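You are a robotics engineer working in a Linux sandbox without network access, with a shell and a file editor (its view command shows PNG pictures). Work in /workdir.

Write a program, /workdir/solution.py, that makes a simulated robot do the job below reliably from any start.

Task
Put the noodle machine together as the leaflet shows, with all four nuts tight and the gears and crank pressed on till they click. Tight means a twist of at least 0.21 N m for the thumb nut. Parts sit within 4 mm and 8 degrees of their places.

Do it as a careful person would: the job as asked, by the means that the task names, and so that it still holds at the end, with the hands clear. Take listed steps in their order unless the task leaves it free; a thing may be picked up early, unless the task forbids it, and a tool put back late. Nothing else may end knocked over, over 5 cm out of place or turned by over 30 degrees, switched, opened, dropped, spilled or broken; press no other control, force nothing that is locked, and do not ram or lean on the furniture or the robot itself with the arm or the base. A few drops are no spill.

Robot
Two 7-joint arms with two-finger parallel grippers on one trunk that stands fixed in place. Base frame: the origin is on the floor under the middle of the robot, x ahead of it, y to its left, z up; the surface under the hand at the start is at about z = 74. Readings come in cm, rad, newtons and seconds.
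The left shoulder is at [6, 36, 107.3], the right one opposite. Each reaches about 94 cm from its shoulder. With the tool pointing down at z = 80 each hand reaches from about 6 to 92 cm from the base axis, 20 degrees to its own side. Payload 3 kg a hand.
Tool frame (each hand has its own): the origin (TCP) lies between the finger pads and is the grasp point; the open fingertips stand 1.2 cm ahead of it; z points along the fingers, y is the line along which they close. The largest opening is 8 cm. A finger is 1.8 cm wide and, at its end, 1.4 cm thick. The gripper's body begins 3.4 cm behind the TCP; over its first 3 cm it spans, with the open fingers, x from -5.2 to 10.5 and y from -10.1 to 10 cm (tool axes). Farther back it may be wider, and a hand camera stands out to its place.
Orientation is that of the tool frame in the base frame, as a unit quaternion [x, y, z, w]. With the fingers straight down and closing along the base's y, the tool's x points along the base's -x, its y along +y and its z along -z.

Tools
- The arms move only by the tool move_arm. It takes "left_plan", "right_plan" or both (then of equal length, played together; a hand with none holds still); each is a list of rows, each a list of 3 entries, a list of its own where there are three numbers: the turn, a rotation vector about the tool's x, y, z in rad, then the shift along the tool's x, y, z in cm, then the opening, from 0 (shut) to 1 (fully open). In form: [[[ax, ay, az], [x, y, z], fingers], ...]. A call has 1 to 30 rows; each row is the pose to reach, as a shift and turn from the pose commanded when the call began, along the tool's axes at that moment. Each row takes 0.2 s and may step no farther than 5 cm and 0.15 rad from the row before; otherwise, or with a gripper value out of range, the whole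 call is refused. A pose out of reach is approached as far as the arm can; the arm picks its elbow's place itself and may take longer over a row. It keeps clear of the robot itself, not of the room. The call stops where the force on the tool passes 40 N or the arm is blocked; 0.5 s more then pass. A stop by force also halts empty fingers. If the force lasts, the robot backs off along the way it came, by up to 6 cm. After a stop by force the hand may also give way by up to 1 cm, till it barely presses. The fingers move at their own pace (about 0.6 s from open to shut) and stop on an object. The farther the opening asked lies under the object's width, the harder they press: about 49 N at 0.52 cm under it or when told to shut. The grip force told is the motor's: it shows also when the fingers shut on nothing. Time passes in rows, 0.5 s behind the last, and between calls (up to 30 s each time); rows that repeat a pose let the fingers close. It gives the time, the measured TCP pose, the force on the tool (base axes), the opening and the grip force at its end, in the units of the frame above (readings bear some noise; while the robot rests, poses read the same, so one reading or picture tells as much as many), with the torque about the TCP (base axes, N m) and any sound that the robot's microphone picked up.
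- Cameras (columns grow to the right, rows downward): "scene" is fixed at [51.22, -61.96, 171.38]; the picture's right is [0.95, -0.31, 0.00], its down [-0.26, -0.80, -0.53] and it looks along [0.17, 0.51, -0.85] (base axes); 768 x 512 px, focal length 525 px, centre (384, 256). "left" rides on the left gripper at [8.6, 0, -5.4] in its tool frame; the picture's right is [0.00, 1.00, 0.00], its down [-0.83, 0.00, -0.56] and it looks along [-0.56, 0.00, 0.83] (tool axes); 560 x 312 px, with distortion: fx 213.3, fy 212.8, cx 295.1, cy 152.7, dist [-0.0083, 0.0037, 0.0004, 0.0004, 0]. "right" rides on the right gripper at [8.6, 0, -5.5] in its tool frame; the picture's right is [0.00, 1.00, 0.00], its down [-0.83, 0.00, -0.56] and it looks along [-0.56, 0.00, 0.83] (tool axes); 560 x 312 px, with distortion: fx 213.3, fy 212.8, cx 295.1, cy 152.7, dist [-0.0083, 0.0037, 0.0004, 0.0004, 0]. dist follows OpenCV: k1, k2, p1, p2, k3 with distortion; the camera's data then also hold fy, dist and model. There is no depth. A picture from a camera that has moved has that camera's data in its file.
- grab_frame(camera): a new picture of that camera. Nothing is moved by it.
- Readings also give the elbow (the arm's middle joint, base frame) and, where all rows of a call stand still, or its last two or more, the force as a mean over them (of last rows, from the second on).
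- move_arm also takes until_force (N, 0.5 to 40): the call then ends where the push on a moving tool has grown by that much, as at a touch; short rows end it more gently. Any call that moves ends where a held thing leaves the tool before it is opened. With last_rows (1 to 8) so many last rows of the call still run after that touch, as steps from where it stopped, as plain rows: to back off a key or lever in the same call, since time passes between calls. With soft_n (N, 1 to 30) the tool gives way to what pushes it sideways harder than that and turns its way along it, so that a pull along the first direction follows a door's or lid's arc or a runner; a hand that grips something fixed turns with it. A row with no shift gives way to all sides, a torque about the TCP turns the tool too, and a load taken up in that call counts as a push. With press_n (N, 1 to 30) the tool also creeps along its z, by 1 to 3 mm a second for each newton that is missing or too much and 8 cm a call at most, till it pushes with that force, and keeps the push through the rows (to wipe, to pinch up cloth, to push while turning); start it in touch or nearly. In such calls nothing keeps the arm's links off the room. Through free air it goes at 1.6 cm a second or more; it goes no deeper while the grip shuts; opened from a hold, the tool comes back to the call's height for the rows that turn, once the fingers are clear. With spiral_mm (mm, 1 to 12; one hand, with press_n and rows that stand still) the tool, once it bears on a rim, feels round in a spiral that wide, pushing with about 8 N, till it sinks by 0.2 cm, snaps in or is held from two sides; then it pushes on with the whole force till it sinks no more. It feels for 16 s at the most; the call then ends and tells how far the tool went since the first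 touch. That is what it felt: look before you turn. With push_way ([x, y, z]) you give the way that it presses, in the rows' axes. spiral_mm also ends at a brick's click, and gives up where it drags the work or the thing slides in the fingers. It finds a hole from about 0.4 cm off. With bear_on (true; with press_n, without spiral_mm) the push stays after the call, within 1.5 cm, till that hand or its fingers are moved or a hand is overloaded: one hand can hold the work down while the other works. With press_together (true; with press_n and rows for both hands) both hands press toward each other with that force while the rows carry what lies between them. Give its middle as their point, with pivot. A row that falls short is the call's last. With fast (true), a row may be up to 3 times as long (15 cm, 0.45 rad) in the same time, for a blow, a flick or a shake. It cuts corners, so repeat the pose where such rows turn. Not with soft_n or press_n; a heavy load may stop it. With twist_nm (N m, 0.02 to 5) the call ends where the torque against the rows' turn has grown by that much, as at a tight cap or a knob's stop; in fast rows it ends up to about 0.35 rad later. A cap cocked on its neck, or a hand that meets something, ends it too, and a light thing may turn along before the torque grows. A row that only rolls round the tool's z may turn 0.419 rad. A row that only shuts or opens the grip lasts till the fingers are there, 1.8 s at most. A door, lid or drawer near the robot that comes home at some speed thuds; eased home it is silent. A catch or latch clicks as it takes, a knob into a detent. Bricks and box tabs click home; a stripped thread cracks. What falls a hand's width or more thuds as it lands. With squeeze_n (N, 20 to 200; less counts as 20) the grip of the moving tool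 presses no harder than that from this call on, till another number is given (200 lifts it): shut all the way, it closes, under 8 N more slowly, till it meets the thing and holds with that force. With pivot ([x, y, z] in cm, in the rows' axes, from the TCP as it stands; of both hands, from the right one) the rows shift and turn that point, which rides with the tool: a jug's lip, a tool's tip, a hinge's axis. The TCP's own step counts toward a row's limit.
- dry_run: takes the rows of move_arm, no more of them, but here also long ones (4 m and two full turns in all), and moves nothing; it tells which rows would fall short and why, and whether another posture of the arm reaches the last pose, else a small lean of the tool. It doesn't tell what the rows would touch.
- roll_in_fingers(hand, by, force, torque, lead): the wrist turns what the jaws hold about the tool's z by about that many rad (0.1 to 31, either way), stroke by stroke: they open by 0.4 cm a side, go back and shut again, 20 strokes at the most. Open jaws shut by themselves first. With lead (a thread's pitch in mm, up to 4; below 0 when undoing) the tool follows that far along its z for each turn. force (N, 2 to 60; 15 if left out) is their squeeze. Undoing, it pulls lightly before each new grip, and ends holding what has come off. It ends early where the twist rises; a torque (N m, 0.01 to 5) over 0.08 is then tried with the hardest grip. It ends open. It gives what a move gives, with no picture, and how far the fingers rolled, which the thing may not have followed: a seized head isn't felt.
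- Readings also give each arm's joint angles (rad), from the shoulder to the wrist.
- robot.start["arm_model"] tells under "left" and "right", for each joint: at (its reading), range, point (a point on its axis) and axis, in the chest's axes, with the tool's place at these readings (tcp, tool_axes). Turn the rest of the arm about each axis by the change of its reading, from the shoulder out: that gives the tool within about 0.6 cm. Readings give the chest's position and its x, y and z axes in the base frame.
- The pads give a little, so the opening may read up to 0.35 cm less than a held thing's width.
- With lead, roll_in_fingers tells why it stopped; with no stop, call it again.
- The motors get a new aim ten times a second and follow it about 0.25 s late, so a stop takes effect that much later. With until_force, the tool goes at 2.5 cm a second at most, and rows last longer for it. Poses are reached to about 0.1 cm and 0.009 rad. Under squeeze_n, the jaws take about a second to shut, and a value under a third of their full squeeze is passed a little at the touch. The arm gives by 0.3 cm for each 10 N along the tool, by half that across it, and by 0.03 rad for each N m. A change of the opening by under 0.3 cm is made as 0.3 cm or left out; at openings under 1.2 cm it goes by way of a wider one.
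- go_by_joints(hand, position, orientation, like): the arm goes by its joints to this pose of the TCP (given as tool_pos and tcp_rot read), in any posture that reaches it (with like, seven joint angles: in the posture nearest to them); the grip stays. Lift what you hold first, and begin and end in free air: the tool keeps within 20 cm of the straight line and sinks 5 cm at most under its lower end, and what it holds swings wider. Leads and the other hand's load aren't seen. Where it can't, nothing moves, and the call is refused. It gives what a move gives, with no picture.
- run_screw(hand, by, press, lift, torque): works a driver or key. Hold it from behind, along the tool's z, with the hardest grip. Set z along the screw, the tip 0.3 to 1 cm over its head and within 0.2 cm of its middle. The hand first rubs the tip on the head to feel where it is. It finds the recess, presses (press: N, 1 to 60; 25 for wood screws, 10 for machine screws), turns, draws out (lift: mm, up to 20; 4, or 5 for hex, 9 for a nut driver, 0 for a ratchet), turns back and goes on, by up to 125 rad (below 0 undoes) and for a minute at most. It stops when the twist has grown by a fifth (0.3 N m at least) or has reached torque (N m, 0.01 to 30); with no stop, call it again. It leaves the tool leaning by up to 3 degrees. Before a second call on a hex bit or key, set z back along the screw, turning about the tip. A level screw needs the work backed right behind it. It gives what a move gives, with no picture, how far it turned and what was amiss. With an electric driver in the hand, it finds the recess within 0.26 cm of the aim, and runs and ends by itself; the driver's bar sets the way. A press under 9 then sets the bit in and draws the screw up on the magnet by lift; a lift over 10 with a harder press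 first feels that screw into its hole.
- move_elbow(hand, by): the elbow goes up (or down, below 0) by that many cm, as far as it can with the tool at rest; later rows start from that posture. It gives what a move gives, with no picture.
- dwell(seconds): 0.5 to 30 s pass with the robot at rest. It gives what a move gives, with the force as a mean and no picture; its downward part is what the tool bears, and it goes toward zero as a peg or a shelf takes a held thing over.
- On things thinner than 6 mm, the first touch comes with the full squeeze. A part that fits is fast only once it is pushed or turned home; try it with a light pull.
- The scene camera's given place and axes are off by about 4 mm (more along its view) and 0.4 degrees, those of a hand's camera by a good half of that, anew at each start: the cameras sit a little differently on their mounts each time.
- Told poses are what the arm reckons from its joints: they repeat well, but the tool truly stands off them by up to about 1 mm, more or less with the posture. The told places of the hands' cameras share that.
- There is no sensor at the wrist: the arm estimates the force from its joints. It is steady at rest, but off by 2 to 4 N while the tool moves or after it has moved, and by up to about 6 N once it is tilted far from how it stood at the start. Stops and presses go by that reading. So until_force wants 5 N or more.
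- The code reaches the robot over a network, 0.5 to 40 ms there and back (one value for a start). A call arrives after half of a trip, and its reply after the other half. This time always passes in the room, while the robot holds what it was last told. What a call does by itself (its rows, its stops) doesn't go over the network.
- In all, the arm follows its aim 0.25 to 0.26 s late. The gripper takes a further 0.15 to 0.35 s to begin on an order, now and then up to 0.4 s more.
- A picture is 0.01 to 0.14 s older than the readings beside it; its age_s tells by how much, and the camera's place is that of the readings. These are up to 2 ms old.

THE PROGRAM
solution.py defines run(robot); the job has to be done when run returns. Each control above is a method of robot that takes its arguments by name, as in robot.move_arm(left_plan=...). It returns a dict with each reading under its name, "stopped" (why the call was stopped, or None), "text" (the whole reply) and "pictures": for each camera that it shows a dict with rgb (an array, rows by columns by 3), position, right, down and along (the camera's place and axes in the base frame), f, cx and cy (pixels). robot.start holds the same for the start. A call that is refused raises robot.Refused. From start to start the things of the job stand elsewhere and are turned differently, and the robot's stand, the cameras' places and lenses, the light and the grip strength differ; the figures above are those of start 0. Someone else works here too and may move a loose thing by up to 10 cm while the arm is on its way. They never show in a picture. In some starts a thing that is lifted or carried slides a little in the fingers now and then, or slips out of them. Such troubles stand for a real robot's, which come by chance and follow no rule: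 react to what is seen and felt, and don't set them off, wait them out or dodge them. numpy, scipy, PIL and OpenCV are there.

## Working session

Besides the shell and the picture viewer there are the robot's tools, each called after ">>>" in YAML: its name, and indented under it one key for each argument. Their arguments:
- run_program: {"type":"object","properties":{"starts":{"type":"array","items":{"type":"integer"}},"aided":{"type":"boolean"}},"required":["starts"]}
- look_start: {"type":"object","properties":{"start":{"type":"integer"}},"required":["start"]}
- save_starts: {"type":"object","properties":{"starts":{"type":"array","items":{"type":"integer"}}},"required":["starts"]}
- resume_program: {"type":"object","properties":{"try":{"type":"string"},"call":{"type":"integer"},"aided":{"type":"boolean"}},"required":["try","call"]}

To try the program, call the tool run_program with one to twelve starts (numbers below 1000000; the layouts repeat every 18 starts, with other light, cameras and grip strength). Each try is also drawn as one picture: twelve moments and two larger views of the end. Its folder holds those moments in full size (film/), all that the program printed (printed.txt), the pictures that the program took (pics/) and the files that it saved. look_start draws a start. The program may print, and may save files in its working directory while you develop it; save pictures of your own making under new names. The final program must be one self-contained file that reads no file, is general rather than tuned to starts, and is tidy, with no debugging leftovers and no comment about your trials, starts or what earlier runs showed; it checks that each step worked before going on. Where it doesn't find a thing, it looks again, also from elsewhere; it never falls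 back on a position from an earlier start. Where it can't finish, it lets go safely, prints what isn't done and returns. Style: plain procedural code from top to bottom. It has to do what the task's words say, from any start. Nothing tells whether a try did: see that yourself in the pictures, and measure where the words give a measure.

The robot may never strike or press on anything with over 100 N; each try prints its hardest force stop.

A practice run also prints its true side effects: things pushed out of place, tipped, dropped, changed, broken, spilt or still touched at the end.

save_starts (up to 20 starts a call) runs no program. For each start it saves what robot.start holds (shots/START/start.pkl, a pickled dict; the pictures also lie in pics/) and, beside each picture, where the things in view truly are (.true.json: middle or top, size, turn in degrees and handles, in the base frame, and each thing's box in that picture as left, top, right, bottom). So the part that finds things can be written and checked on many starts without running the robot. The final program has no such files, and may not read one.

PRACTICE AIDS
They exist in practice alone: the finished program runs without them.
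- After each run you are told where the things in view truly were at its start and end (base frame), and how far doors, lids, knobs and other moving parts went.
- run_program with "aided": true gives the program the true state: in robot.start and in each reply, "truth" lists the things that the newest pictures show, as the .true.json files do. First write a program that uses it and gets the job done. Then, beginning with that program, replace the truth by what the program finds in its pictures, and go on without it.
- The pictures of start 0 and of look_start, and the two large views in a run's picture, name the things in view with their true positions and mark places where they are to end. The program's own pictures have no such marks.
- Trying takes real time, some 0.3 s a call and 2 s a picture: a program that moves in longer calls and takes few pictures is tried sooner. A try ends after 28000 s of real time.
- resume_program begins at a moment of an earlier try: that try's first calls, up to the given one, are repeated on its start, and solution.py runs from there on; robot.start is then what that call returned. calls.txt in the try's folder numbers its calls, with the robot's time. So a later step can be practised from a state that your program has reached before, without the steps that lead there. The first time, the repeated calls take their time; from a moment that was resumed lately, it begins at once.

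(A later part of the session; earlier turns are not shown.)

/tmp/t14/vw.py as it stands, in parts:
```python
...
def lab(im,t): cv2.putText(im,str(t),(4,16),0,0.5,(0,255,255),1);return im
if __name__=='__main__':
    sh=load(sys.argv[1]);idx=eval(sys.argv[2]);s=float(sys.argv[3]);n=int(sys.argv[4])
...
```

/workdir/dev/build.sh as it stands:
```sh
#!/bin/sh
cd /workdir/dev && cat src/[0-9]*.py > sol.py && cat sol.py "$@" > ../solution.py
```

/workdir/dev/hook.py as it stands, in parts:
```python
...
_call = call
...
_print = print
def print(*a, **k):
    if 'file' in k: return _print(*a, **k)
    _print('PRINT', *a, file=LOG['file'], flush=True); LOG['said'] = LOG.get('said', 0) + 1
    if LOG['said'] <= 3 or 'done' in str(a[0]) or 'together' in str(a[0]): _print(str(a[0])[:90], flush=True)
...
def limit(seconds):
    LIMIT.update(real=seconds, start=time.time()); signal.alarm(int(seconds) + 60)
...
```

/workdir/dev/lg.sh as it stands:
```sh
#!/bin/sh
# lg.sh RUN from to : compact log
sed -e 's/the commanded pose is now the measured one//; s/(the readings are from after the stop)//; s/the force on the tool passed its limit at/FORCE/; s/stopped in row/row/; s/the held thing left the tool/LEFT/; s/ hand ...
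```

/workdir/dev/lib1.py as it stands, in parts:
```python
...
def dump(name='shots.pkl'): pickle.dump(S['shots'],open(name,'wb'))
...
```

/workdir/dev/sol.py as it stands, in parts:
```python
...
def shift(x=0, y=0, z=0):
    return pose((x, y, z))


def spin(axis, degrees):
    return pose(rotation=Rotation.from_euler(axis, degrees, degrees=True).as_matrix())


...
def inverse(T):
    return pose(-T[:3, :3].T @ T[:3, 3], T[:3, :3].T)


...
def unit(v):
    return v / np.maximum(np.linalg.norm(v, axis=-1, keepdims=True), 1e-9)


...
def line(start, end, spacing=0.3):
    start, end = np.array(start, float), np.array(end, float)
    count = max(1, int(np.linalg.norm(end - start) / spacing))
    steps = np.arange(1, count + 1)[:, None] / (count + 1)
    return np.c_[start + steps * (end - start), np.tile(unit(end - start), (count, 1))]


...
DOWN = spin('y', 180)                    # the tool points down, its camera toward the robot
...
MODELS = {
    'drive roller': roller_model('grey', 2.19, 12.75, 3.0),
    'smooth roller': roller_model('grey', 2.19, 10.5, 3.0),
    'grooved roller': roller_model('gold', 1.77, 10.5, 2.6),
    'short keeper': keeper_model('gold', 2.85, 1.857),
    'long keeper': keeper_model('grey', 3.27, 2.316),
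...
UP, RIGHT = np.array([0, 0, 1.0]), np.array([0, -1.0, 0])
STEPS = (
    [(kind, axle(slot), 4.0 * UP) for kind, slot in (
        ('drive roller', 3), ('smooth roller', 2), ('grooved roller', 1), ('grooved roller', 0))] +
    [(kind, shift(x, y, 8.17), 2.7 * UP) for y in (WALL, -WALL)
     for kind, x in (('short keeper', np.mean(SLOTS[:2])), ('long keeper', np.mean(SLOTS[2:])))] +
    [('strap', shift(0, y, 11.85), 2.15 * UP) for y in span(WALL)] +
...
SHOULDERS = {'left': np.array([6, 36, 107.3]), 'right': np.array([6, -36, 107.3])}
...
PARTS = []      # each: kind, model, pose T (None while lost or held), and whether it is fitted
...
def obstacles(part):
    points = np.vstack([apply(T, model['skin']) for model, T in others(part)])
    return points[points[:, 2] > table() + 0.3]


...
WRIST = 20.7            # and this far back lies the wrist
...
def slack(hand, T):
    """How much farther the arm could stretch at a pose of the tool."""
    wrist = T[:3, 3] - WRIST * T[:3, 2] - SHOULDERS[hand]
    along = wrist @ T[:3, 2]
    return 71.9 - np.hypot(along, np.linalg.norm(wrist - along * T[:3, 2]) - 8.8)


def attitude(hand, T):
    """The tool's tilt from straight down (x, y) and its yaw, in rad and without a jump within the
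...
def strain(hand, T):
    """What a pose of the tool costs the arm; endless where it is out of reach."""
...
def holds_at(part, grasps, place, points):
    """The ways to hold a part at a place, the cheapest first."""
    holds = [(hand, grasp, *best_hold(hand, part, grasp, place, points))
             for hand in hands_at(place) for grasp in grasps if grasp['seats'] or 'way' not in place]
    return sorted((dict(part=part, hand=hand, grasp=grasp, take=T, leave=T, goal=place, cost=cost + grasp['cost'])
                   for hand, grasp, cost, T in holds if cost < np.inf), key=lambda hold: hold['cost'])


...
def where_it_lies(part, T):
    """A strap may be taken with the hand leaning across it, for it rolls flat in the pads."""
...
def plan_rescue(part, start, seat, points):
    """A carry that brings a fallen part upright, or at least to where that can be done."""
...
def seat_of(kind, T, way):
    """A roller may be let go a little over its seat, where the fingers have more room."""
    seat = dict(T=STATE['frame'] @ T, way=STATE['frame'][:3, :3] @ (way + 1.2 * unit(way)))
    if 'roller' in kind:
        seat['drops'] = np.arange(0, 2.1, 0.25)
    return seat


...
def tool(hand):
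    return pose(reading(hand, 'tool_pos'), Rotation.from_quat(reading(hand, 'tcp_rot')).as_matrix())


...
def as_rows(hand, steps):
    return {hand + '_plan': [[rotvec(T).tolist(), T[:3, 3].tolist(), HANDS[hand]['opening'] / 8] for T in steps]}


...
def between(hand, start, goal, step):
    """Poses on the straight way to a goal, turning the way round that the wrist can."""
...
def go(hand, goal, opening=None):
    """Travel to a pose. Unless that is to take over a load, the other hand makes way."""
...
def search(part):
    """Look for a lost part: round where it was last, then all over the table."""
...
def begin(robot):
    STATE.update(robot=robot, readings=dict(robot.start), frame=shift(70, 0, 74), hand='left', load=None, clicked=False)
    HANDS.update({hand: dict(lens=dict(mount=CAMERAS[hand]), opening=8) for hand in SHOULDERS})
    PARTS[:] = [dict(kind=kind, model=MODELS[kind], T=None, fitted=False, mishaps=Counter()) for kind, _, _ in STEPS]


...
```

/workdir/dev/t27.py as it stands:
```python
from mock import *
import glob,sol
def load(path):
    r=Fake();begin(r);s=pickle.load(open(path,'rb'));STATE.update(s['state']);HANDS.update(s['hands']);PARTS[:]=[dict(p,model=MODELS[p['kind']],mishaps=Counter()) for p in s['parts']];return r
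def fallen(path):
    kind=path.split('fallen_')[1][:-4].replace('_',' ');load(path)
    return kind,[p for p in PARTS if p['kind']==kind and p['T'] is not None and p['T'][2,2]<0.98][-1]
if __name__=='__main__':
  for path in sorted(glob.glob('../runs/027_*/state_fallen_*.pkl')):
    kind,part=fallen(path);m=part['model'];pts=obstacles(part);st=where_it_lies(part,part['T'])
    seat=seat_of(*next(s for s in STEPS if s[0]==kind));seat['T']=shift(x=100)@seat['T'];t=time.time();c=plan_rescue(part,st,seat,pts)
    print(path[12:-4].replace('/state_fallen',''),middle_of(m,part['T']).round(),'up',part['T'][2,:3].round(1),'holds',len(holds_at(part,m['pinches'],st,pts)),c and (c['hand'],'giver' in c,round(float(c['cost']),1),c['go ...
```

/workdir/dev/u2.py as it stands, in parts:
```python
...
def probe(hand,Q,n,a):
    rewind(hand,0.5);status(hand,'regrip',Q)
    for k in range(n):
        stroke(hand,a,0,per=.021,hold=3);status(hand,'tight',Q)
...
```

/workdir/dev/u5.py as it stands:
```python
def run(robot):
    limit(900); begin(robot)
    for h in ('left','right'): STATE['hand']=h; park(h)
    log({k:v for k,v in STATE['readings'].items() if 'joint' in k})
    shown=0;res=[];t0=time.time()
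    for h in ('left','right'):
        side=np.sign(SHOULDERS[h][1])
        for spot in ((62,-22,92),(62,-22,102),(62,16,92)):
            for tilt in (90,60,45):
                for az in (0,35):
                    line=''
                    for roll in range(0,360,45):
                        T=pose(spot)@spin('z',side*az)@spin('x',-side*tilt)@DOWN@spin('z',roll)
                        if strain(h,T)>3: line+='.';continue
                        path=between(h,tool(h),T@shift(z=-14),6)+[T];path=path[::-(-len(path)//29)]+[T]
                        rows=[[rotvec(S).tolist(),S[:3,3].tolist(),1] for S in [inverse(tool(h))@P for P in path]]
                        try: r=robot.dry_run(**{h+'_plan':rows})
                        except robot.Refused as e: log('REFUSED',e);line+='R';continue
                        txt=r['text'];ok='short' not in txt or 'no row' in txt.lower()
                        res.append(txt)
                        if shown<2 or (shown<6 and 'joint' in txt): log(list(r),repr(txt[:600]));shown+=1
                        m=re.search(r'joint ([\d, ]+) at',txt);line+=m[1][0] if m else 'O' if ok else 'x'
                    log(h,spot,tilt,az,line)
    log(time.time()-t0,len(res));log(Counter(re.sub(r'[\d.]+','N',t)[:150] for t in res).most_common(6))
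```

View /workdir/runs/029_start10/film.png

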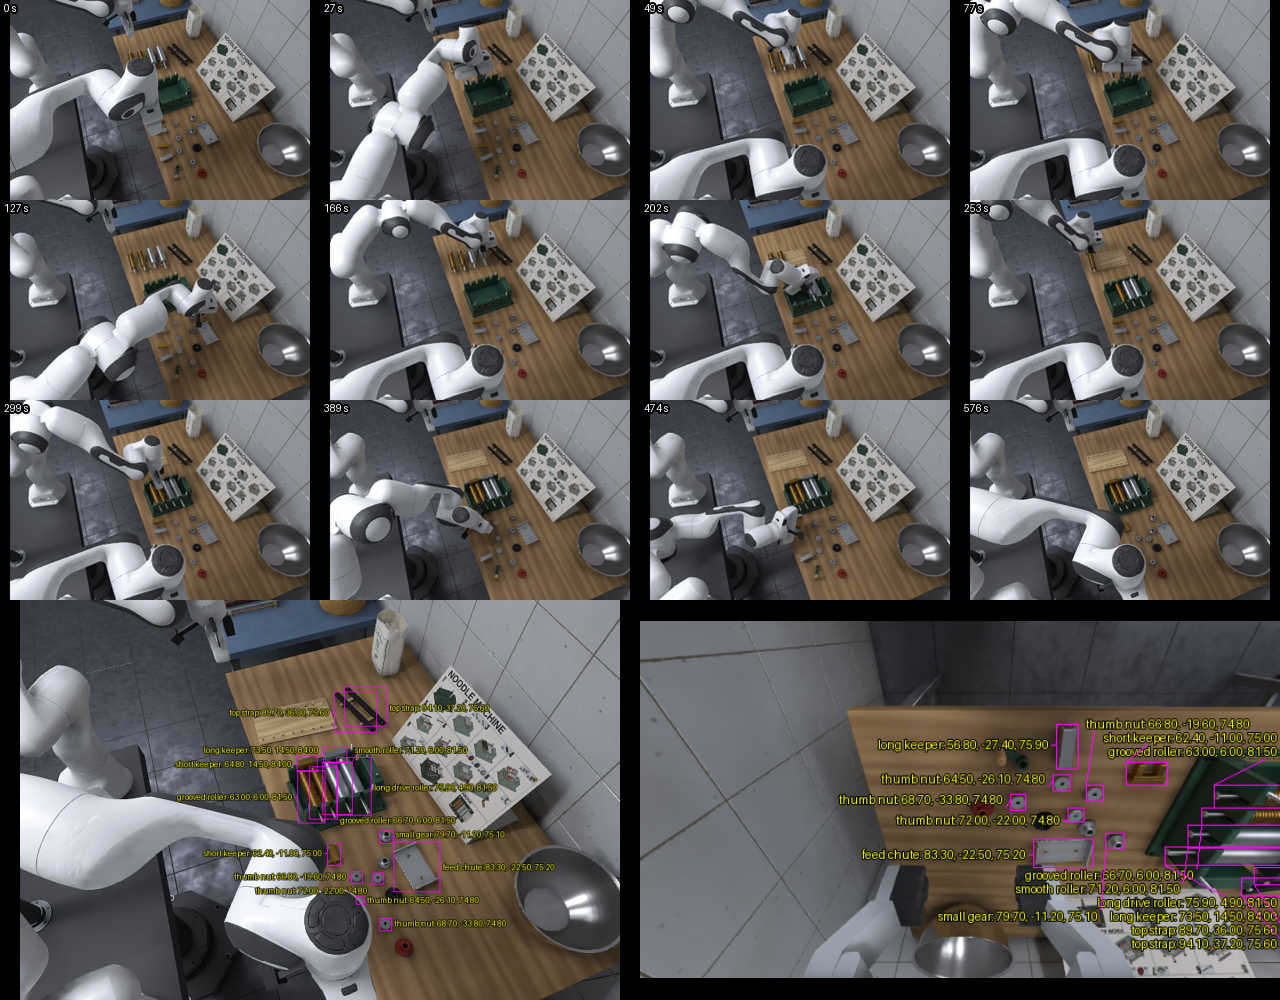

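```bash
cd /workdir/dev; cat ot.py; sh build.sh hook.py; cat > t30.py <<'E'
from t27 import *
r=load('../runs/029_start10/state_6.pkl')
d=pickle.load(open('../runs/029_start10/dev/044.pkl','rb'))
PARTS[:]=[dict(p,model=MODELS[p['kind']],mishaps=Counter()) for p in d['parts']]
for p in PARTS:
    if p['T'] is None: p['T']=shift(72,-22,73.9)
part=[p for p in PARTS if p['kind']=='short keeper' and not p['fitted']][0]
print(part['T'].round(2)); m=part['model'];pts=obstacles(part);st=where_it_lies(part,part['T'])
hs=holds_at(part,m['pinches'],st,pts);print(len(hs))
for h in hs: print(h['hand'],round(h['cost'],1),round(h['grasp']['width'],1),'z in part',h['grasp']['tool'][:3,2].round(2),'x',h['grasp']['tool'][:3,0].round(2),'world z',h['take'][:3,2].round(2),h['take'][:3,0].round(2),h['take'][2,3].round(2))
seat=seat_of(*STEPS[6]);t=time.time();c=plan_rescue(part,st,seat,pts);print(c and (c['hand'],c['cost'],'giver' in c,c['goal']['T'].round(1)),time.time()-t)
E
python3 t30.py; grep -n "" ../runs/029_start10/calls.txt | sed -n 178,190p | cut -c1-300
```

```text
"""offline helpers"""
from sol import *
import vw,pickle,json,time
np.set_printoptions(precision=2,suppress=True,linewidth=200)
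PA=pickle.load(open('/workdir/dev/Pall_tool.pkl','rb'))
def old_mount(s,h): return CAMERAS[h]@nudge(np.array([PA[f's{s}{h[0]}{k}'] for k in('tx','ty','tz','rx','ry','rz')])*[1,1,1,.01,.01,.01])
def old_frame(s): return shift(PA[f's{s}X'],PA[f's{s}Y'],74)@spin('z',PA[f's{s}A'])
LENSES={}
def pic_of(c,s=0,lens=None):
    h=c['cam'];pos=c['tool'][0] if 'tool' in c else c['tools'][h][:3,3]
    if lens is None:
        if (s,h) not in LENSES:
            LENSES[s,h]=dict(mount=old_mount(s,h),told=CAMERAS[h]);pic_of(vw.survey(s)[0 if h=='right' else 9],s)
        lens=LENSES[s,h]
    return make_picture(c,pos,c['widths'][h] if 'widths' in c else 8,lens)
def six(T): return np.r_[T[:3,3],np.degrees(rotvec(T))]
def yaw(T): return np.degrees(np.arctan2(T[1,0],T[0,0]))
def canvas(p,s=2): return cv2.resize((np.clip(p['image'][...,::-1]/255,0,1)**.8*255).astype(np.uint8),None,fx=s,fy=s,interpolation=cv2.INTER_CUBIC)
def overlay(im,p,model,T,blockers=(),s=2,label=None):
    m=match(p,model,T,2,blockers)
    uv,_=project(p,apply(inverse(camera(p)),m[:,:3]))
    for u,r in zip(uv,m): cv2.circle(im,tuple(((u+.5)*s-.5).round().astype(int)),1,(0,0,255) if r[7]<.3 else (0,255,0) if abs(r[6])<.8 else (255,0,255),-1)
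    if label and len(uv): cv2.putText(im,label,tuple((uv.min(0)*s).astype(int)),0,.4,(0,255,255),1)
    return uv
[[ -0.02  -0.     1.    60.6 ]
 [  1.     0.     0.02 -11.12]
 [ -0.     1.     0.    74.96]
 [  0.     0.     0.     1.  ]]
0
None 0.000965118408203125
178:178 450.2 s grab_frame
179:179 453.2 s move_arm
180:180 456.0 s move_arm
181:181 458.0 s move_arm
182:182 459.8 s move_arm
183:183 464.8 s move_arm
184:184 466.3 s move_arm
185:185 469.8 s move_arm
186:186 471.9 s move_arm
187:187 473.8 s move_arm
188:188 475.2 s move_arm
189:189 476.7 s move_arm
190:190 478.5 s move_arm
```

```bash
cd /workdir/dev; python3 -c "
import pickle,numpy as np
st=pickle.load(open('/workdir/shots/0/start.pkl','rb'))
for h in ('left','right'):
    m=st['arm_model'][h]
    for k in m: print(h,k,np.round(m[k],3).tolist())
print([k for k in st])
"
```

```text
left at [0.115, 0.175, 0.077, 1.865, -0.014, 1.102, 0.198]
left range [[-2.862, 2.862], [-1.728, 1.728], [-2.862, 2.862], [0.105, 3.037], [-2.862, 2.862], [-0.576, 3.124], [-3.648, 2.077]]
left point [[6.0, 36.0, 0.0], [6.0, 36.0, 0.0], [11.46, 35.37, 31.12], [19.43, 33.81, 29.69], [56.7, 26.45, 19.74], [56.7, 26.45, 19.74], [65.34, 24.71, 9.04]]
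left axis [[0.0, 0.0, -1.0], [0.115, 0.993, 0.0], [-0.173, 0.02, -0.985], [0.19, 0.982, -0.014], [-0.875, 0.176, 0.451], [0.197, 0.98, -0.0], [-0.001, 0.001, 1.0]]Traceback (most recent call last):
  File "<string>", line 6, in <module>
    for k in m: print(h,k,np.round(m[k],3).tolist())
                          ~~~~~~~~^^^^^^^^
    return _wrapfunc(a, 'round', decimals=decimals, out=out)
    return _wrapit(obj, method, *args, **kwds)
    result = getattr(arr, method)(*args, **kwds)
numpy._core._exceptions._UFuncOutputCastingError: Cannot cast ufunc 'multiply' output from dtype('float64') to dtype('bool') with casting rule 'same_kind'
```

```bash
cd /workdir/runs; for d in 021* 022* 023* 025* 026* 027* 028* 029*; do [ -f $d/log.txt ] && grep -H -B3 "left the tool" $d/log.txt | grep -v PRINT | grep -E "plan|left the tool" | sed -e 's/log.txt//; s/  */ /g' | cut -c1-150; done | head -70
```

```text
021_start0/-[136 297s] plan short keeper right 2.7 [ 59.32 -18.28 77.5 -169.98 -17.95 -45.54] w 2.57 
021_start0/: [143] move_arm [ 59.35 -18.3 80.52] [-1.3 1. -1.4] 0.0 stopped in row 6 (right hand): the held thing left the tool; the commanded pose is
021_start10/-[355 742s] plan strap left 0.6 [ 89.37 36.47 76.19 102.53 134.26 19.18] w 2.5 
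021_start10/: [363] move_arm [82.13 23.42 91.53] [ 0.9 -1.7 0.2] 0.0 heard: thud | stopped in row 13 (left hand): the held thing left the tool; the co
023_start3/-[317 702s] plan nut left 0.0 [ 78.9 4.46 88.37 -109.63 -142.74 -0.01] w 3.33 
023_start3/: [323] move_arm [78.82 4.56 91.53] [-0.3 0.2 0.1] 0.0 stopped in row 6 (left hand): the held thing left the tool; the commanded pose is no
026_start19/-[58 141s] plan smooth roller left 1.9 [ 72.86 21.98 77.43 -124.14 -130.09 -0.28] w 4.86 
026_start19/: [64] move_arm [72.77 21.92 80.47] [ 1.5 0.4 -0.7] 3.36 stopped in row 5 (left hand): the held thing left the tool; the commanded pose is
026_start19/-[427 1773s] plan red gear right 1.6 [ 75.76 -13.58 81.47 -61.77 -97.46 -88.16] w 2.64 
026_start19/: [433] move_arm [ 75.81 -13.6 84.51] [ 2.3 2.2 -2.3] 0.0 stopped in row 6 (right hand): the held thing left the tool; the commanded pose 
026_start19/-[513 1945s] plan small gear right 1.7 [ 66.61 -13.58 81.48 -61.77 -97.46 -88.16] w 2.58 
026_start19/: [520] move_arm [ 66.58 -13.52 84.55] [ 1.9 0.9 -1. ] 0.0 stopped in row 6 (right hand): the held thing left the tool; the commanded pose
026_start22/-[432 1777s] plan red gear right 1.5 [ 75.74 -13.62 81.46 -61.81 -97.54 -88.13] w 2.65 
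026_start22/: [438] move_arm [ 75.72 -13.59 84.54] [-4.4 0.5 -0.1] 0.0 stopped in row 6 (right hand): the held thing left the tool; the commanded pose
026_start22/-[517 1949s] plan small gear right 1.6 [ 66.59 -13.61 81.47 -61.81 -97.54 -88.13] w 2.6 
026_start22/: [523] move_arm [ 66.53 -13.56 84.47] [-4.4 1.2 1.9] 0.0 stopped in row 6 (right hand): the held thing left the tool; the commanded pose 
026_start23/-[58 141s] plan smooth roller left 1.9 [ 72.36 28.44 77.4 -118.43 -135.51 -0.04] w 4.84 
026_start23/: [65] move_arm [72.38 28.45 86.27] [-0.7 -0.4 0.5] 2.3 stopped in row 4 (left hand): the held thing left the tool; the commanded pose is 
026_start23/-[368 1303s] plan nut right 0.3 [ 68. -24. 75.66 -90. 155.88 0. ] w 3.8 
026_start23/: [377] move_arm [ 68.12 -24.01 90.82] [-0.3 -1.9 -0.2] 0.0 heard: thud | stopped in row 7 (right hand): the held thing left the tool; the
026_start23/-[546 2096s] plan crank right 1.7 [ 75.81 -15.6 81.46 -76.54 -76.63 -64.27] w 2.63 
026_start23/: [552] move_arm [ 75.88 -15.79 84.7 ] [ 1.7 -2.6 1.6] 0.0 stopped in row 6 (right hand): the held thing left the tool; the commanded pose
026_start24/-[42 78s] plan drive roller left 0.1 [ 77.5 30.82 77.35 -128.16 -126.37 -0.03] w 8.01 
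026_start24/: [49] move_arm [77.58 30.77 80.47] [-0.7 -0.5 -1.2] 3.2 stopped in row 6 (left hand): the held thing left the tool; the commanded pose is
026_start24/-[135 328s] plan long keeper right 0.3 [ 57.37 -34.08 77.32 0.75 180. -0.03] w 2.57 
026_start24/: [141] move_arm [ 57.31 -34.04 80.3 ] [ 0. 0.2 -0.6] 0.0 stopped in row 5 (right hand): the held thing left the tool; the commanded pose 
026_start24/-[148 355s] plan long keeper right 0.3 [ 57.26 -34.04 77.32 0.65 179.99 0. ] w 7.98 
026_start24/: [155] move_arm [ 57.22 -34.09 85.8 ] [-0.2 -1.2 -0.1] 0.0 stopped in row 3 (right hand): the held thing left the tool; the commanded pos
026_start24/: [557] move_arm [ 66.24 -13.73 88.75] [ 0. 2.9 -2.6] 0.0 stopped in row 3 (right hand): the held thing left the tool; the commanded pose 
026_start24/: [602] move_arm [ 75.97 -16.01 88.69] [-0.4 4. -0.2] 0.0 stopped in row 3 (right hand): the held thing left the tool; the commanded pose 
026_start25/-[42 78s] plan drive roller left 0.1 [ 78.99 24.68 77.47 -119.18 -134.43 -0.5 ] w 8.0 
026_start25/: [50] move_arm [78.97 24.67 90.44] [-0.3 0.6 -0.2] 0.82 stopped in row 6 (left hand): the held thing left the tool; the commanded pose is
026_start25/-[282 938s] plan nut right 0.0 [ 65.11 -45.69 75.7 68.74 -166.36 0.01] w 3.89 
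026_start25/: [289] move_arm [ 65.08 -45.69 84.76] [-1.7 -0.2 -1.1] 0.0 stopped in row 4 (right hand): the held thing left the tool; the commanded pos
026_start25/-[296 966s] plan nut right 0.0 [ 65.02 -45.67 75.7 -68.91 166.28 -0. ] w 8.0 
026_start25/: [302] move_arm [ 64.98 -45.7 78.68] [-1.6 0.2 -0.4] 0.0 stopped in row 6 (right hand): the held thing left the tool; the commanded pose 
026_start25/-[428 1706s] plan red gear right 1.6 [ 75.8 -13.53 81.49 -61.69 -97.51 -88.16] w 2.55 
026_start25/: [434] move_arm [ 75.78 -13.61 84.59] [ 0.5 -2. 0.5] 0.0 stopped in row 6 (right hand): the held thing left the tool; the commanded pose 
026_start25/-[522 1898s] plan small gear right 1.6 [ 66.65 -13.54 81.49 -61.69 -97.51 -88.16] w 2.61 
026_start25/: [529] move_arm [ 66.69 -13.65 84.6 ] [ 0.8 -0.9 1.3] 0.0 stopped in row 6 (right hand): the held thing left the tool; the commanded pose
026_start25/-[668 2356s] plan crank right 1.8 [ 75.8 -15.58 81.49 -76.55 -76.58 -64.27] w 2.64 
026_start25/: [674] move_arm [ 75.86 -15.91 84.62] [ 0.3 -2.7 0.4] 0.0 stopped in row 5 (right hand): the held thing left the tool; the commanded pose
027_start12/: [100] move_arm [ 73.98 -38.55 79.55] [ 1.1 -3. -1.7] 0.0 stopped in row 5 (right hand): the held thing left the tool; the commanded pose
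027_start12/-[239 599s] plan small gear right False [ 64. -16. 75.79 -122.05 122.05 10.68] w 7.98 
027_start12/: [247] move_arm [ 63.96 -15.93 79.7 ] [-0.5 -0.3 -1. ] 0.0 stopped in row 9 (right hand): the held thing left the tool; the commanded pos
027_start9/: [92] move_arm [ 59.93 -19.62 80.26] [ 0.1 -1.7 -0.6] 0.0 stopped in row 6 (right hand): the held thing left the tool; the commanded pose 
027_start9/: [236] move_arm [ 60.64 -31.34 82.71] [-0.3 -1.2 1.5] 0.0 right hand out of reach, approached as far as the arm can: row 10 (row 10: joint
029_start10/-[151 350s] plan short keeper right 3.5 False False [ 58. -10. 77. 0. 150. -0.] w 2.5 
029_start10/: [160] move_arm [58.7 -8.5 80.93] [1.8 1.1 0.7] 2.83 stopped in row 11 (right hand): the held thing left the tool; the commanded pose is 
029_start32/-[299 1124s] plan nut right 3.4 False False [ 62.58 -24.16 75.65 -17.65 -134.05 -7.31] w 4.18 
029_start32/: [306] move_arm [ 74.02 -17.1 78.57] [-0.8 1. -1.2] 0.0 stopped in row 5 (right hand): the held thing left the tool; the commanded pose i
029_start33/-[502 1930s] plan small gear right 2.2 False True [ 62.95 -13.53 81.53 -85.85 -54.36 -40.05] w 2.6 
029_start33/: [510] move_arm [ 70.84 -19.98 80.98] [ 0.4 -2.1 1. ] 0.0 stopped in row 13 (right hand): the held thing left the tool; the commanded pos
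```

```bash
cd /workdir/runs; for d in 029_start26 029_start29 029_start31 029_start32 029_start33; do echo == $d; grep -E "PRINT|turned .* 0\.(25|36)|pressed|heard" $d/log.txt | sed -e 's/  */ /g' | cut -c1-110 | awk '/turned/{printf "%s/%s/%s ", $4,$5,($6=="None"?"-":"T"); next} /pressed/{printf "P%s+%s ", $4,$5; next} /PRINT/{print; next} {printf "H "}'; echo; done
```

```text
== 029_start26
6/0.25/T 6/0.25/T 3/0.36/T 3/0.36/T 6/0.25/T 6/0.25/T 3/0.36/T 3/0.36/T P15+0 H P23+0 P15+0 H P23+0 P15+0 P23+0 H P30+0 P15+0 P23+0 H P30+0 P15+0 H P23+0 PRINT the noodle machine is put together

== 029_start29
6/0.25/T 6/0.25/T 3/0.36/T 3/0.36/T 6/0.25/T 6/0.25/T 3/0.36/- 3/0.36/T P15+0 P23+0 H P30+0 P15+0 H P23+0 P15+0 H P23+0 P15+0 P23+0 H P30+0 P15+0 H P23+0 PRINT the noodle machine is put together

== 029_start31
12/0.08/T 6/0.25/T 6/0.25/T 3/0.36/T 3/0.36/T 12/0.08/T 6/0.25/T 6/0.25/T 3/0.36/- 3/0.36/T P15+0 P23+0 P30+0 H P30+0.25 P15+0 P23+0 H P30+0 P15+0 P23+0 H P30+0 P15+0 H P23+0 P15+0 P23+0 P30+0 P30+0.25 H P30+0.5 PRINT the noodle machine is put together

== 029_start32
PRINT nut: stopped in row 5 (right hand): the held thing left the tool; the commanded pose is now the measured
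6/0.25/T 6/0.25/T 3/0.36/T 3/0.36/T 6/0.25/T 6/0.25/T 3/0.36/T 3/0.36/T P15+0 P23+0 H P30+0 P15+0 H P23+0 P15+0 P23+0 H P30+0 P15+0 H P23+0 P15+0 H P23+0 PRINT the noodle machine is put together

== 029_start33
PRINT nut: it is not where it was
12/0.08/- 12/0.08/- 6/0.25/T 6/0.25/T 3/0.36/T 3/0.36/T 6/0.25/T 6/0.25/T 3/0.36/T 3/0.36/T P15+0 H P23+0 P15+0 H P23+0 P15+0 P23+0 H P30+0 PRINT small gear: stopped in row 13 (right hand): the held thing left the tool; the commanded pose is now the 
P15+0 P23+0 H P30+0 P15+0 H P23+0 PRINT the noodle machine is put together
```

```bash
cd /workdir/dev; sh lg.sh 029_start31 "plan crank" "plan chute" 230; cat > u6.py <<'E'

def run(robot):
    limit(1500)
    begin(robot); rng = np.random.default_rng(1); out = []; t0 = time.time()
    for hand, n in (('right', 900), ('left', 300)):
        side = np.sign(SHOULDERS[hand][1])
        go(hand, shift(65, side * 25, 98) @ DOWN, 8)
        while n and time.time() - t0 < 1100:
            az, tilt = rng.uniform(0, 360), rng.uniform(25, 90)
            T = shift(rng.uniform(54, 90), side * rng.uniform(0, 52), 74 + (rng.uniform(2, 6) if tilt < 65 else rng.uniform(10, 25))) @ spin('z', az) @ spin('y', tilt) @ spin('z', -az + rng.uniform(0, 360)) @ DOWN
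            if strain(hand, T) == np.inf: continue
            path = between(hand, tool(hand), T, 2); poses = [path[int(k)] for k in np.linspace(0, len(path) - 1, 12)]
            r = _call('dry_run', **as_rows(hand, [inverse(tool(hand)) @ P for P in poses]))
            out.append((hand, T, r['text'].split('\n')[0][:400])); n -= 1
        pickle.dump(out, open('probe.pkl', 'wb'))
    _print(len(out), time.time() - t0, out[0][2])
E
sh build.sh hook.py u6.py
```

```text
[500 1920s] plan crank right 1.4 False True [75.84 -15.62 81.51 -76.56 -76.57 -64.36] w 2.6 
[503 1927s] close crank 0.73 [0.04 0.03 -0. -0.01 -0. -0.7] w 3.11 p56
[506 1934s] gripped 50.8 [-0.06 0.04 0.05 0.01 0.03 0.01] w 2.12 
[510 1942s] held crank 0.63 [0.03 -0. -0.06 0. 1.36 0.04] w 2.12 p57
[512 1947s] short 0.31 [-0.1 0.06 -0.29 0.18 -0.04 0.19] w 2.12 
[514 1950s] pressed 15 0 [75.93 -15.87 81.43 -77.53 -77.53 -63.36] w 2.12 
[516 1953s] pressed 23 0 [75.93 -15.86 81.42 -77.67 -77.67 -63.35] w 2.12 
[518 1956s] pressed 30 0 [75.93 -15.85 81.42 -77.73 -77.73 -63.41] w 2.12 
[520 1960s] pressed 30 0.25 [75.93 -15.85 81.42 -77.73 -77.73 -63.41] w 2.12 
 [522] move_arm [75.88 -15.77 81.45] [-4.5 -17.1 -1.4] 2.12 heard: snap
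[522 1964s] pressed 30 0.5 [75.88 -15.77 81.45 -77.87 -77.73 -63.26] w 2.12 
== state 19 at call 526 cpu 112
[526 1971s] plan chute right 1.4 False True [83.25 -8.84 86.27 0.07 171.94 0.06] w 2.62 
```

>>> run_program:
  starts: [0]
  aided: true

```text
start 0: the program ran to its end; ended at 41 s after 1204 calls; force stops 0; side effects: none; picture: runs/030_start0/film.png
truly, at the start (base frame, cm): grooved roller middle [58.1, 27.9, 76.6], turned 4.0 degrees; grooved roller middle [64.9, 28.4, 76.6], turned 4.0 degrees; smooth roller middle [71.7, 28.8, 77.0], turned 4.0 degrees; long drive roller middle [78.5, 28.2, 77.0], turned 4.0 degrees; short keeper middle [60.7, -18.1, 75.9], turned -78.0 degrees; short keeper middle [59.4, -30.1, 75.9], turned -90.0 degrees; long keeper middle [57.0, -26.0, 75.9], turned -85.0 degrees; long keeper middle [57.2, -34.3, 75.9], turned -94.0 degrees; top strap middle [87.5, 22.1, 75.6], turned -92.0 degrees; top strap middle [92.1, 21.9, 75.6], turned -92.0 degrees; feed chute middle [89.8, -28.1, 75.2], turned -67.0 degrees; thumb nut middle [67.6, -17.4, 74.8], turned -80.0 degrees; thumb nut middle [72.5, -30.6, 74.8], turned -93.0 degrees; thumb nut middle [68.3, -25.8, 74.8], turned -107.0 degrees; thumb nut middle [72.0, -43.1, 74.8], turned -83.0 degrees; small gear middle [74.2, -24.8, 75.1], turned -98.0 degrees
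truly, at the end (base frame, cm): grooved roller middle [58.1, 27.9, 76.6], turned 4.0 degrees; grooved roller middle [64.9, 28.4, 76.6], turned 4.0 degrees; smooth roller middle [71.7, 28.8, 77.0], turned 4.0 degrees; long drive roller middle [78.5, 28.2, 77.0], turned 4.0 degrees; short keeper middle [60.7, -18.1, 75.9], turned -78.0 degrees; short keeper middle [59.4, -30.1, 75.9], turned -90.0 degrees; long keeper middle [57.0, -26.0, 75.9], turned -85.0 degrees; long keeper middle [57.2, -34.3, 75.9], turned -94.0 degrees; top strap middle [87.5, 22.1, 75.6], turned -92.0 degrees; top strap middle [92.1, 21.9, 75.6], turned -92.0 degrees; feed chute middle [89.8, -28.1, 75.2], turned -67.0 degrees; thumb nut middle [67.6, -17.4, 74.8], turned -80.0 degrees; thumb nut middle [72.5, -30.6, 74.8], turned -93.0 degrees; thumb nut middle [68.3, -25.8, 74.8], turned -107.0 degrees; thumb nut middle [72.0, -43.1, 74.8], turned -83.0 degrees; small gear middle [74.2, -24.8, 75.1], turned -98.0 degrees
1200 399.50890851020813 right hand would fall short: row 10, 11, 12 (row 10: joint 2, 5 at its end (1 is at the shoulder); short by 0.9 cm and 0.105 rad; another posture of the arm reaches the last pose)
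```

```bash
cd /workdir/dev; cat > t31.py <<'E'
from ot import *
import re,collections
P=pickle.load(open('../runs/030_start0/probe.pkl','rb'))
def angles(hand,T):
    z=T[:3,2];p=T[:3,3]-WRIST*z-SHOULDERS[hand];a=unit(p)-0.0*UP
    fore=unit(unit(p*(1,1,0))-0.8*UP)
    for _ in range(6):
        u=unit(fore-(fore@z)*z); 
        out=unit(p*(1,1,0));nrm=np.cross(UP,out)
        sgn=1 if np.cross(fore,z)@nrm>0 else -1
        W=p-8.8*u*1
        d=np.linalg.norm(W);e=np.arcsin(W[2]/d)-np.arccos(np.clip((d*d+476)/(78.56*d),-1,1))-0.211
        h=unit(W*(1,1,0));fore=np.cos(e)*h+np.sin(e)*UP
    side=np.cross(UP,h);down=np.cross(side,fore)
    q6=np.degrees(np.arccos(fore@z));q5=np.degrees(np.arctan2(z@side,z@down))
    q7=np.degrees(np.arctan2(-u@T[:3,1],-u@T[:3,0]))
    return q5,q6,q7
rows=[]
for h,T,t in P:
    m=re.search(r'joint ([\d, ]+) at',t);last='short' in t and re.search(r'12 \(',t) is not None
    rows.append((h=='left',*angles(h,T),np.degrees(attitude(h,T)[1]),np.degrees(np.arccos(-T[2,2])),slack(h,T),'short' in t,last,m[1] if m else '' if 'short' not in t else t[30:120]))
print(collections.Counter(r[-1][:40] for r in rows).most_common(25))
A=np.array([r[:-1] for r in rows],float);print(A[:,7].mean(),A[:,8].mean())
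import matplotlib;matplotlib.use('Agg');import matplotlib.pyplot as plt
f,ax=plt.subplots(2,2,figsize=(13,10))
for k,hh in enumerate((0,1)):
    B=A[A[:,0]==hh];c=np.where(B[:,8]>0,'r',np.where(B[:,7]>0,'orange','g'))
    ax[k,0].scatter(B[:,1],B[:,2],c=c,s=9);ax[k,0].set(xlabel='q5',ylabel='q6');ax[k,1].scatter(B[:,3],B[:,4],c=c,s=9);ax[k,1].set(xlabel='q7',ylabel='off')
plt.tight_layout();plt.savefig('../pics/a.png',dpi=80)
E
python3 t31.py
```

```text
[('', 1053), ('2, 7', 63), ('2, 5', 26), ('5', 21), ('7', 11), ('5, 7', 8), ('5, 6', 4), ('ow 12 (row 12: the arm is stretched; sho', 4), ('6, 7', 3), ('6', 2), ('w 12 (row 12: the arm is stretched; shor', 2), ('2', 1), ('ow 10, 11, 12 (row 10: the arm is stretc', 1), ('ow 11, 12 (row 11: the arm is stretched;', 1)]
0.1225 0.12166666666666667Traceback (most recent call last):
  File "/workdir/dev/t31.py", line 24, in <module>
    import matplotlib;matplotlib.use('Agg');import matplotlib.pyplot as plt
    ^^^^^^^^^^^^^^^^^
ModuleNotFoundError: No module named 'matplotlib'
```

```bash
cd /workdir/dev; python3 - <<'E'
s=open('t31.py').read();s=s[:s.index('import matplotlib')]+'''
im=np.full((900,1300,3),255,np.uint8)
def panel(x0,y0,X,Y,C,xr,yr):
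    for gx in range(-180,181,30):
        px=int(x0+(gx-xr[0])/(xr[1]-xr[0])*620);cv2.line(im,(px,y0),(px,y0+420),(225,225,225),1);cv2.putText(im,str(gx),(px-12,y0+435),0,.35,(0,0,0),1)
    for gy in range(int(yr[0]),int(yr[1])+1,30):
        py=int(y0+420-(gy-yr[0])/(yr[1]-yr[0])*420);cv2.line(im,(x0,py),(x0+620,py),(225,225,225),1);cv2.putText(im,str(gy),(x0-22,py+4),0,.35,(0,0,0),1)
    for x,y,c in zip(X,Y,C): cv2.circle(im,(int(x0+(x-xr[0])/(xr[1]-xr[0])*620),int(y0+420-(y-yr[0])/(yr[1]-yr[0])*420)),2,(0,0,255) if c else (0,160,0),-1)
for k in (0,1):
    B=A[A[:,0]==k]
    panel(25,5+450*k,B[:,1],B[:,2],B[:,7],(-180,180),(0,180));panel(675,5+450*k,B[:,3],B[:,4],B[:,7],(-180,180),(-180,180))
cv2.imwrite('../pics/a.png',im)
'''
open('t31.py','w').write(s)
E
python3 t31.py >/dev/null
```

```text
(no output)
```

View /workdir/pics/a.png

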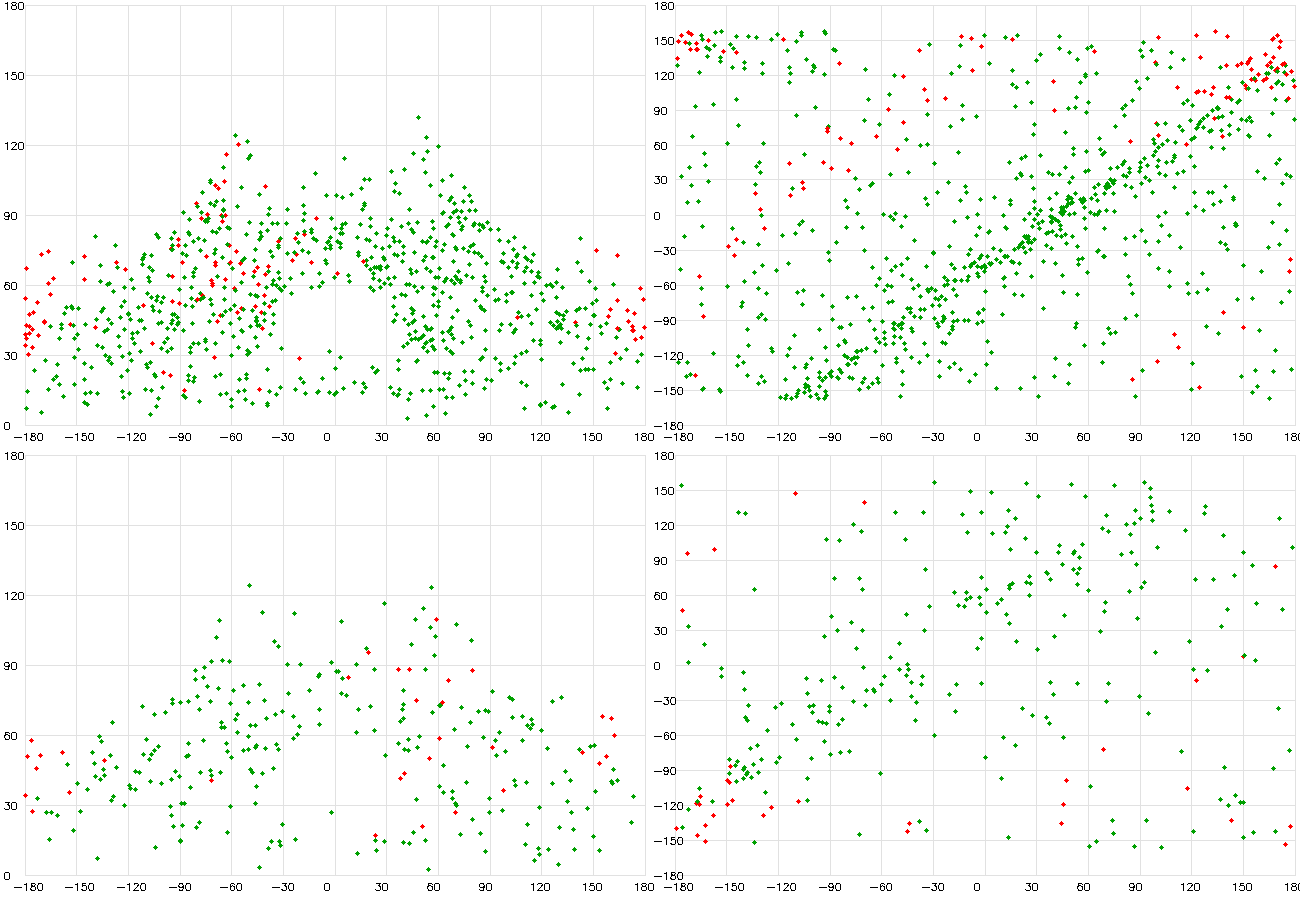

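```bash
cd /workdir/dev; cat > t32.py <<'E'
from ot import *
import re
P=pickle.load(open('../runs/030_start0/probe.pkl','rb'))
R=[]
for h,T,t in P:
    if 'stretched' in t: continue
    s=1 if h=='right' else -1;z=T[:3,2];p=T[:3,3]-WRIST*z-SHOULDERS[h];out=unit(p*(1,1,0));lat=np.cross(UP,out)*s
    tilt=np.degrees(np.arccos(-z[2]));d=unit(z*(1,1,0))*tilt
    m=re.search(r'joint ([\d, ]+) at',t);j=m[1] if m else ''
    R.append((d@out,d@lat,np.linalg.norm(p[:2]),p[2],s*np.degrees(attitude(h,T)[1]),0 if not j else 1 if '7' in j else 2))
A=np.array(R)
im=np.full((900,1300,3),255,np.uint8)
def panel(x0,y0,X,Y,C,xr,yr,name):
    for gx in range(int(xr[0]),int(xr[1])+1,int((xr[1]-xr[0])/12)):
        px=int(x0+(gx-xr[0])/(xr[1]-xr[0])*620);cv2.line(im,(px,y0),(px,y0+420),(225,225,225),1);cv2.putText(im,str(gx),(px-12,y0+435),0,.35,(0,0,0),1)
    for gy in range(int(yr[0]),int(yr[1])+1,30):
        py=int(y0+420-(gy-yr[0])/(yr[1]-yr[0])*420);cv2.line(im,(x0,py),(x0+620,py),(225,225,225),1);cv2.putText(im,str(gy),(x0-22,py+4),0,.35,(0,0,0),1)
    for x,y,c in zip(X,Y,C): cv2.circle(im,(int(x0+(x-xr[0])/(xr[1]-xr[0])*620),int(y0+420-(y-yr[0])/(yr[1]-yr[0])*420)),2,[(0,180,0),(0,0,255),(255,0,0)][int(c)],-1)
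    cv2.putText(im,name,(x0+5,y0+14),0,.5,(0,0,0),1)
if __name__=='__main__':
    panel(25,5,A[:,2],A[:,0],A[:,5],(26,86),(-90,90),'outward tilt vs wrist radius');panel(675,5,A[:,1],A[:,0],A[:,5],(-90,90),(-90,90),'outward vs lateral')
    panel(25,455,A[:,4],A[:,1],A[:,5],(-180,180),(-90,90),'lateral vs off');panel(675,455,A[:,4],A[:,0],A[:,5],(-180,180),(-90,90),'outward vs off')
    cv2.imwrite('../pics/a.png',im)
E
python3 t32.py
```

```text
(no output)
```

View /workdir/pics/a.png

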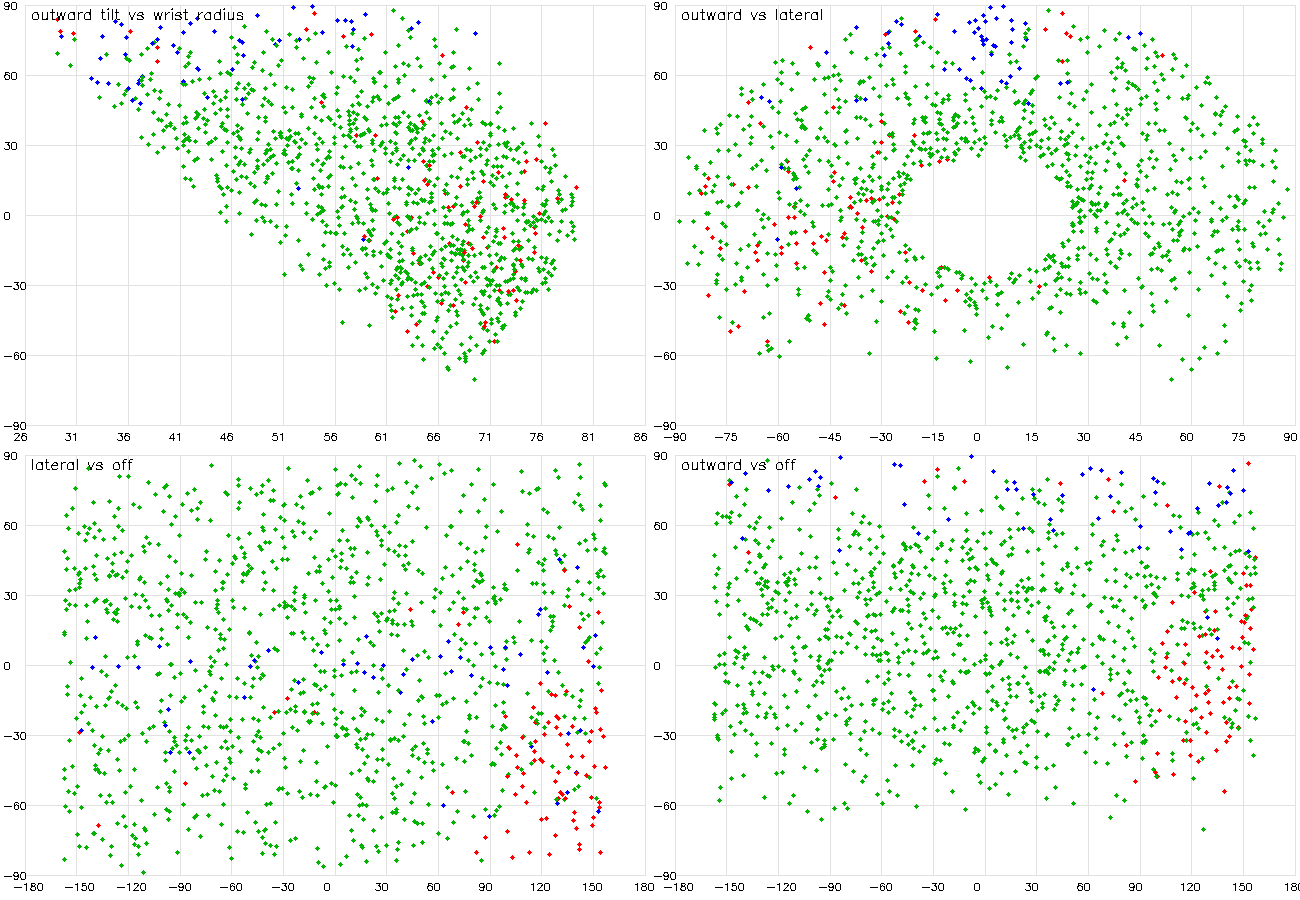

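```bash
cd /workdir/dev; cat > t33.py <<'E'
from t32 import *
o,l,r,zz,off,f=A.T;tilt=np.hypot(o,l)
for a,b,c in ((15,.75,66),(10,.75,66),(10,.8,70),(20,.6,66),(45,0,66),(45,0,72),(50,0,66)):
    ok=(o<a+b*r)&(off<157-np.minimum(2.2*tilt,c));print(a,b,c,'kept',ok.sum(),'bad kept',(f[ok]>0).sum(),'good lost',(f[~ok]==0).sum())
ok=(o<15+.75*r)&(off<91);print(A[ok&(f>0)].round())
ok=(o<15+.75*r)&(off<np.where(l<0,85,125));print(ok.sum(),(f[ok]>0).sum())
E
python3 t33.py; (time python3 mock.py "range(18)" > mock_before.txt) 2>&1 | grep real; cut -c1-260 mock_before.txt
```

```text
15 0.75 66 kept 803 bad kept 5 good lost 255
10 0.75 66 kept 776 bad kept 5 good lost 282
10 0.8 70 kept 790 bad kept 4 good lost 267
20 0.6 66 kept 789 bad kept 5 good lost 269
45 0 66 kept 746 bad kept 4 good lost 311
45 0 72 kept 738 bad kept 3 good lost 318
50 0 66 kept 779 bad kept 6 good lost 280
[[ -34.  -80.   62.  -21.   82.    1.]
 [ -11.  -60.   59.  -18.   63.    2.]
 [  48.  -69.   55.  -17. -137.    1.]
 [ -12.  -55.   67.  -19.   68.    1.]
 [ -50.  -74.   63.  -22.   87.    1.]]
840 4
Still running in the background as job /tmp/bash_jobs.1000/05cbb6dadb58 (pid 7329).
```

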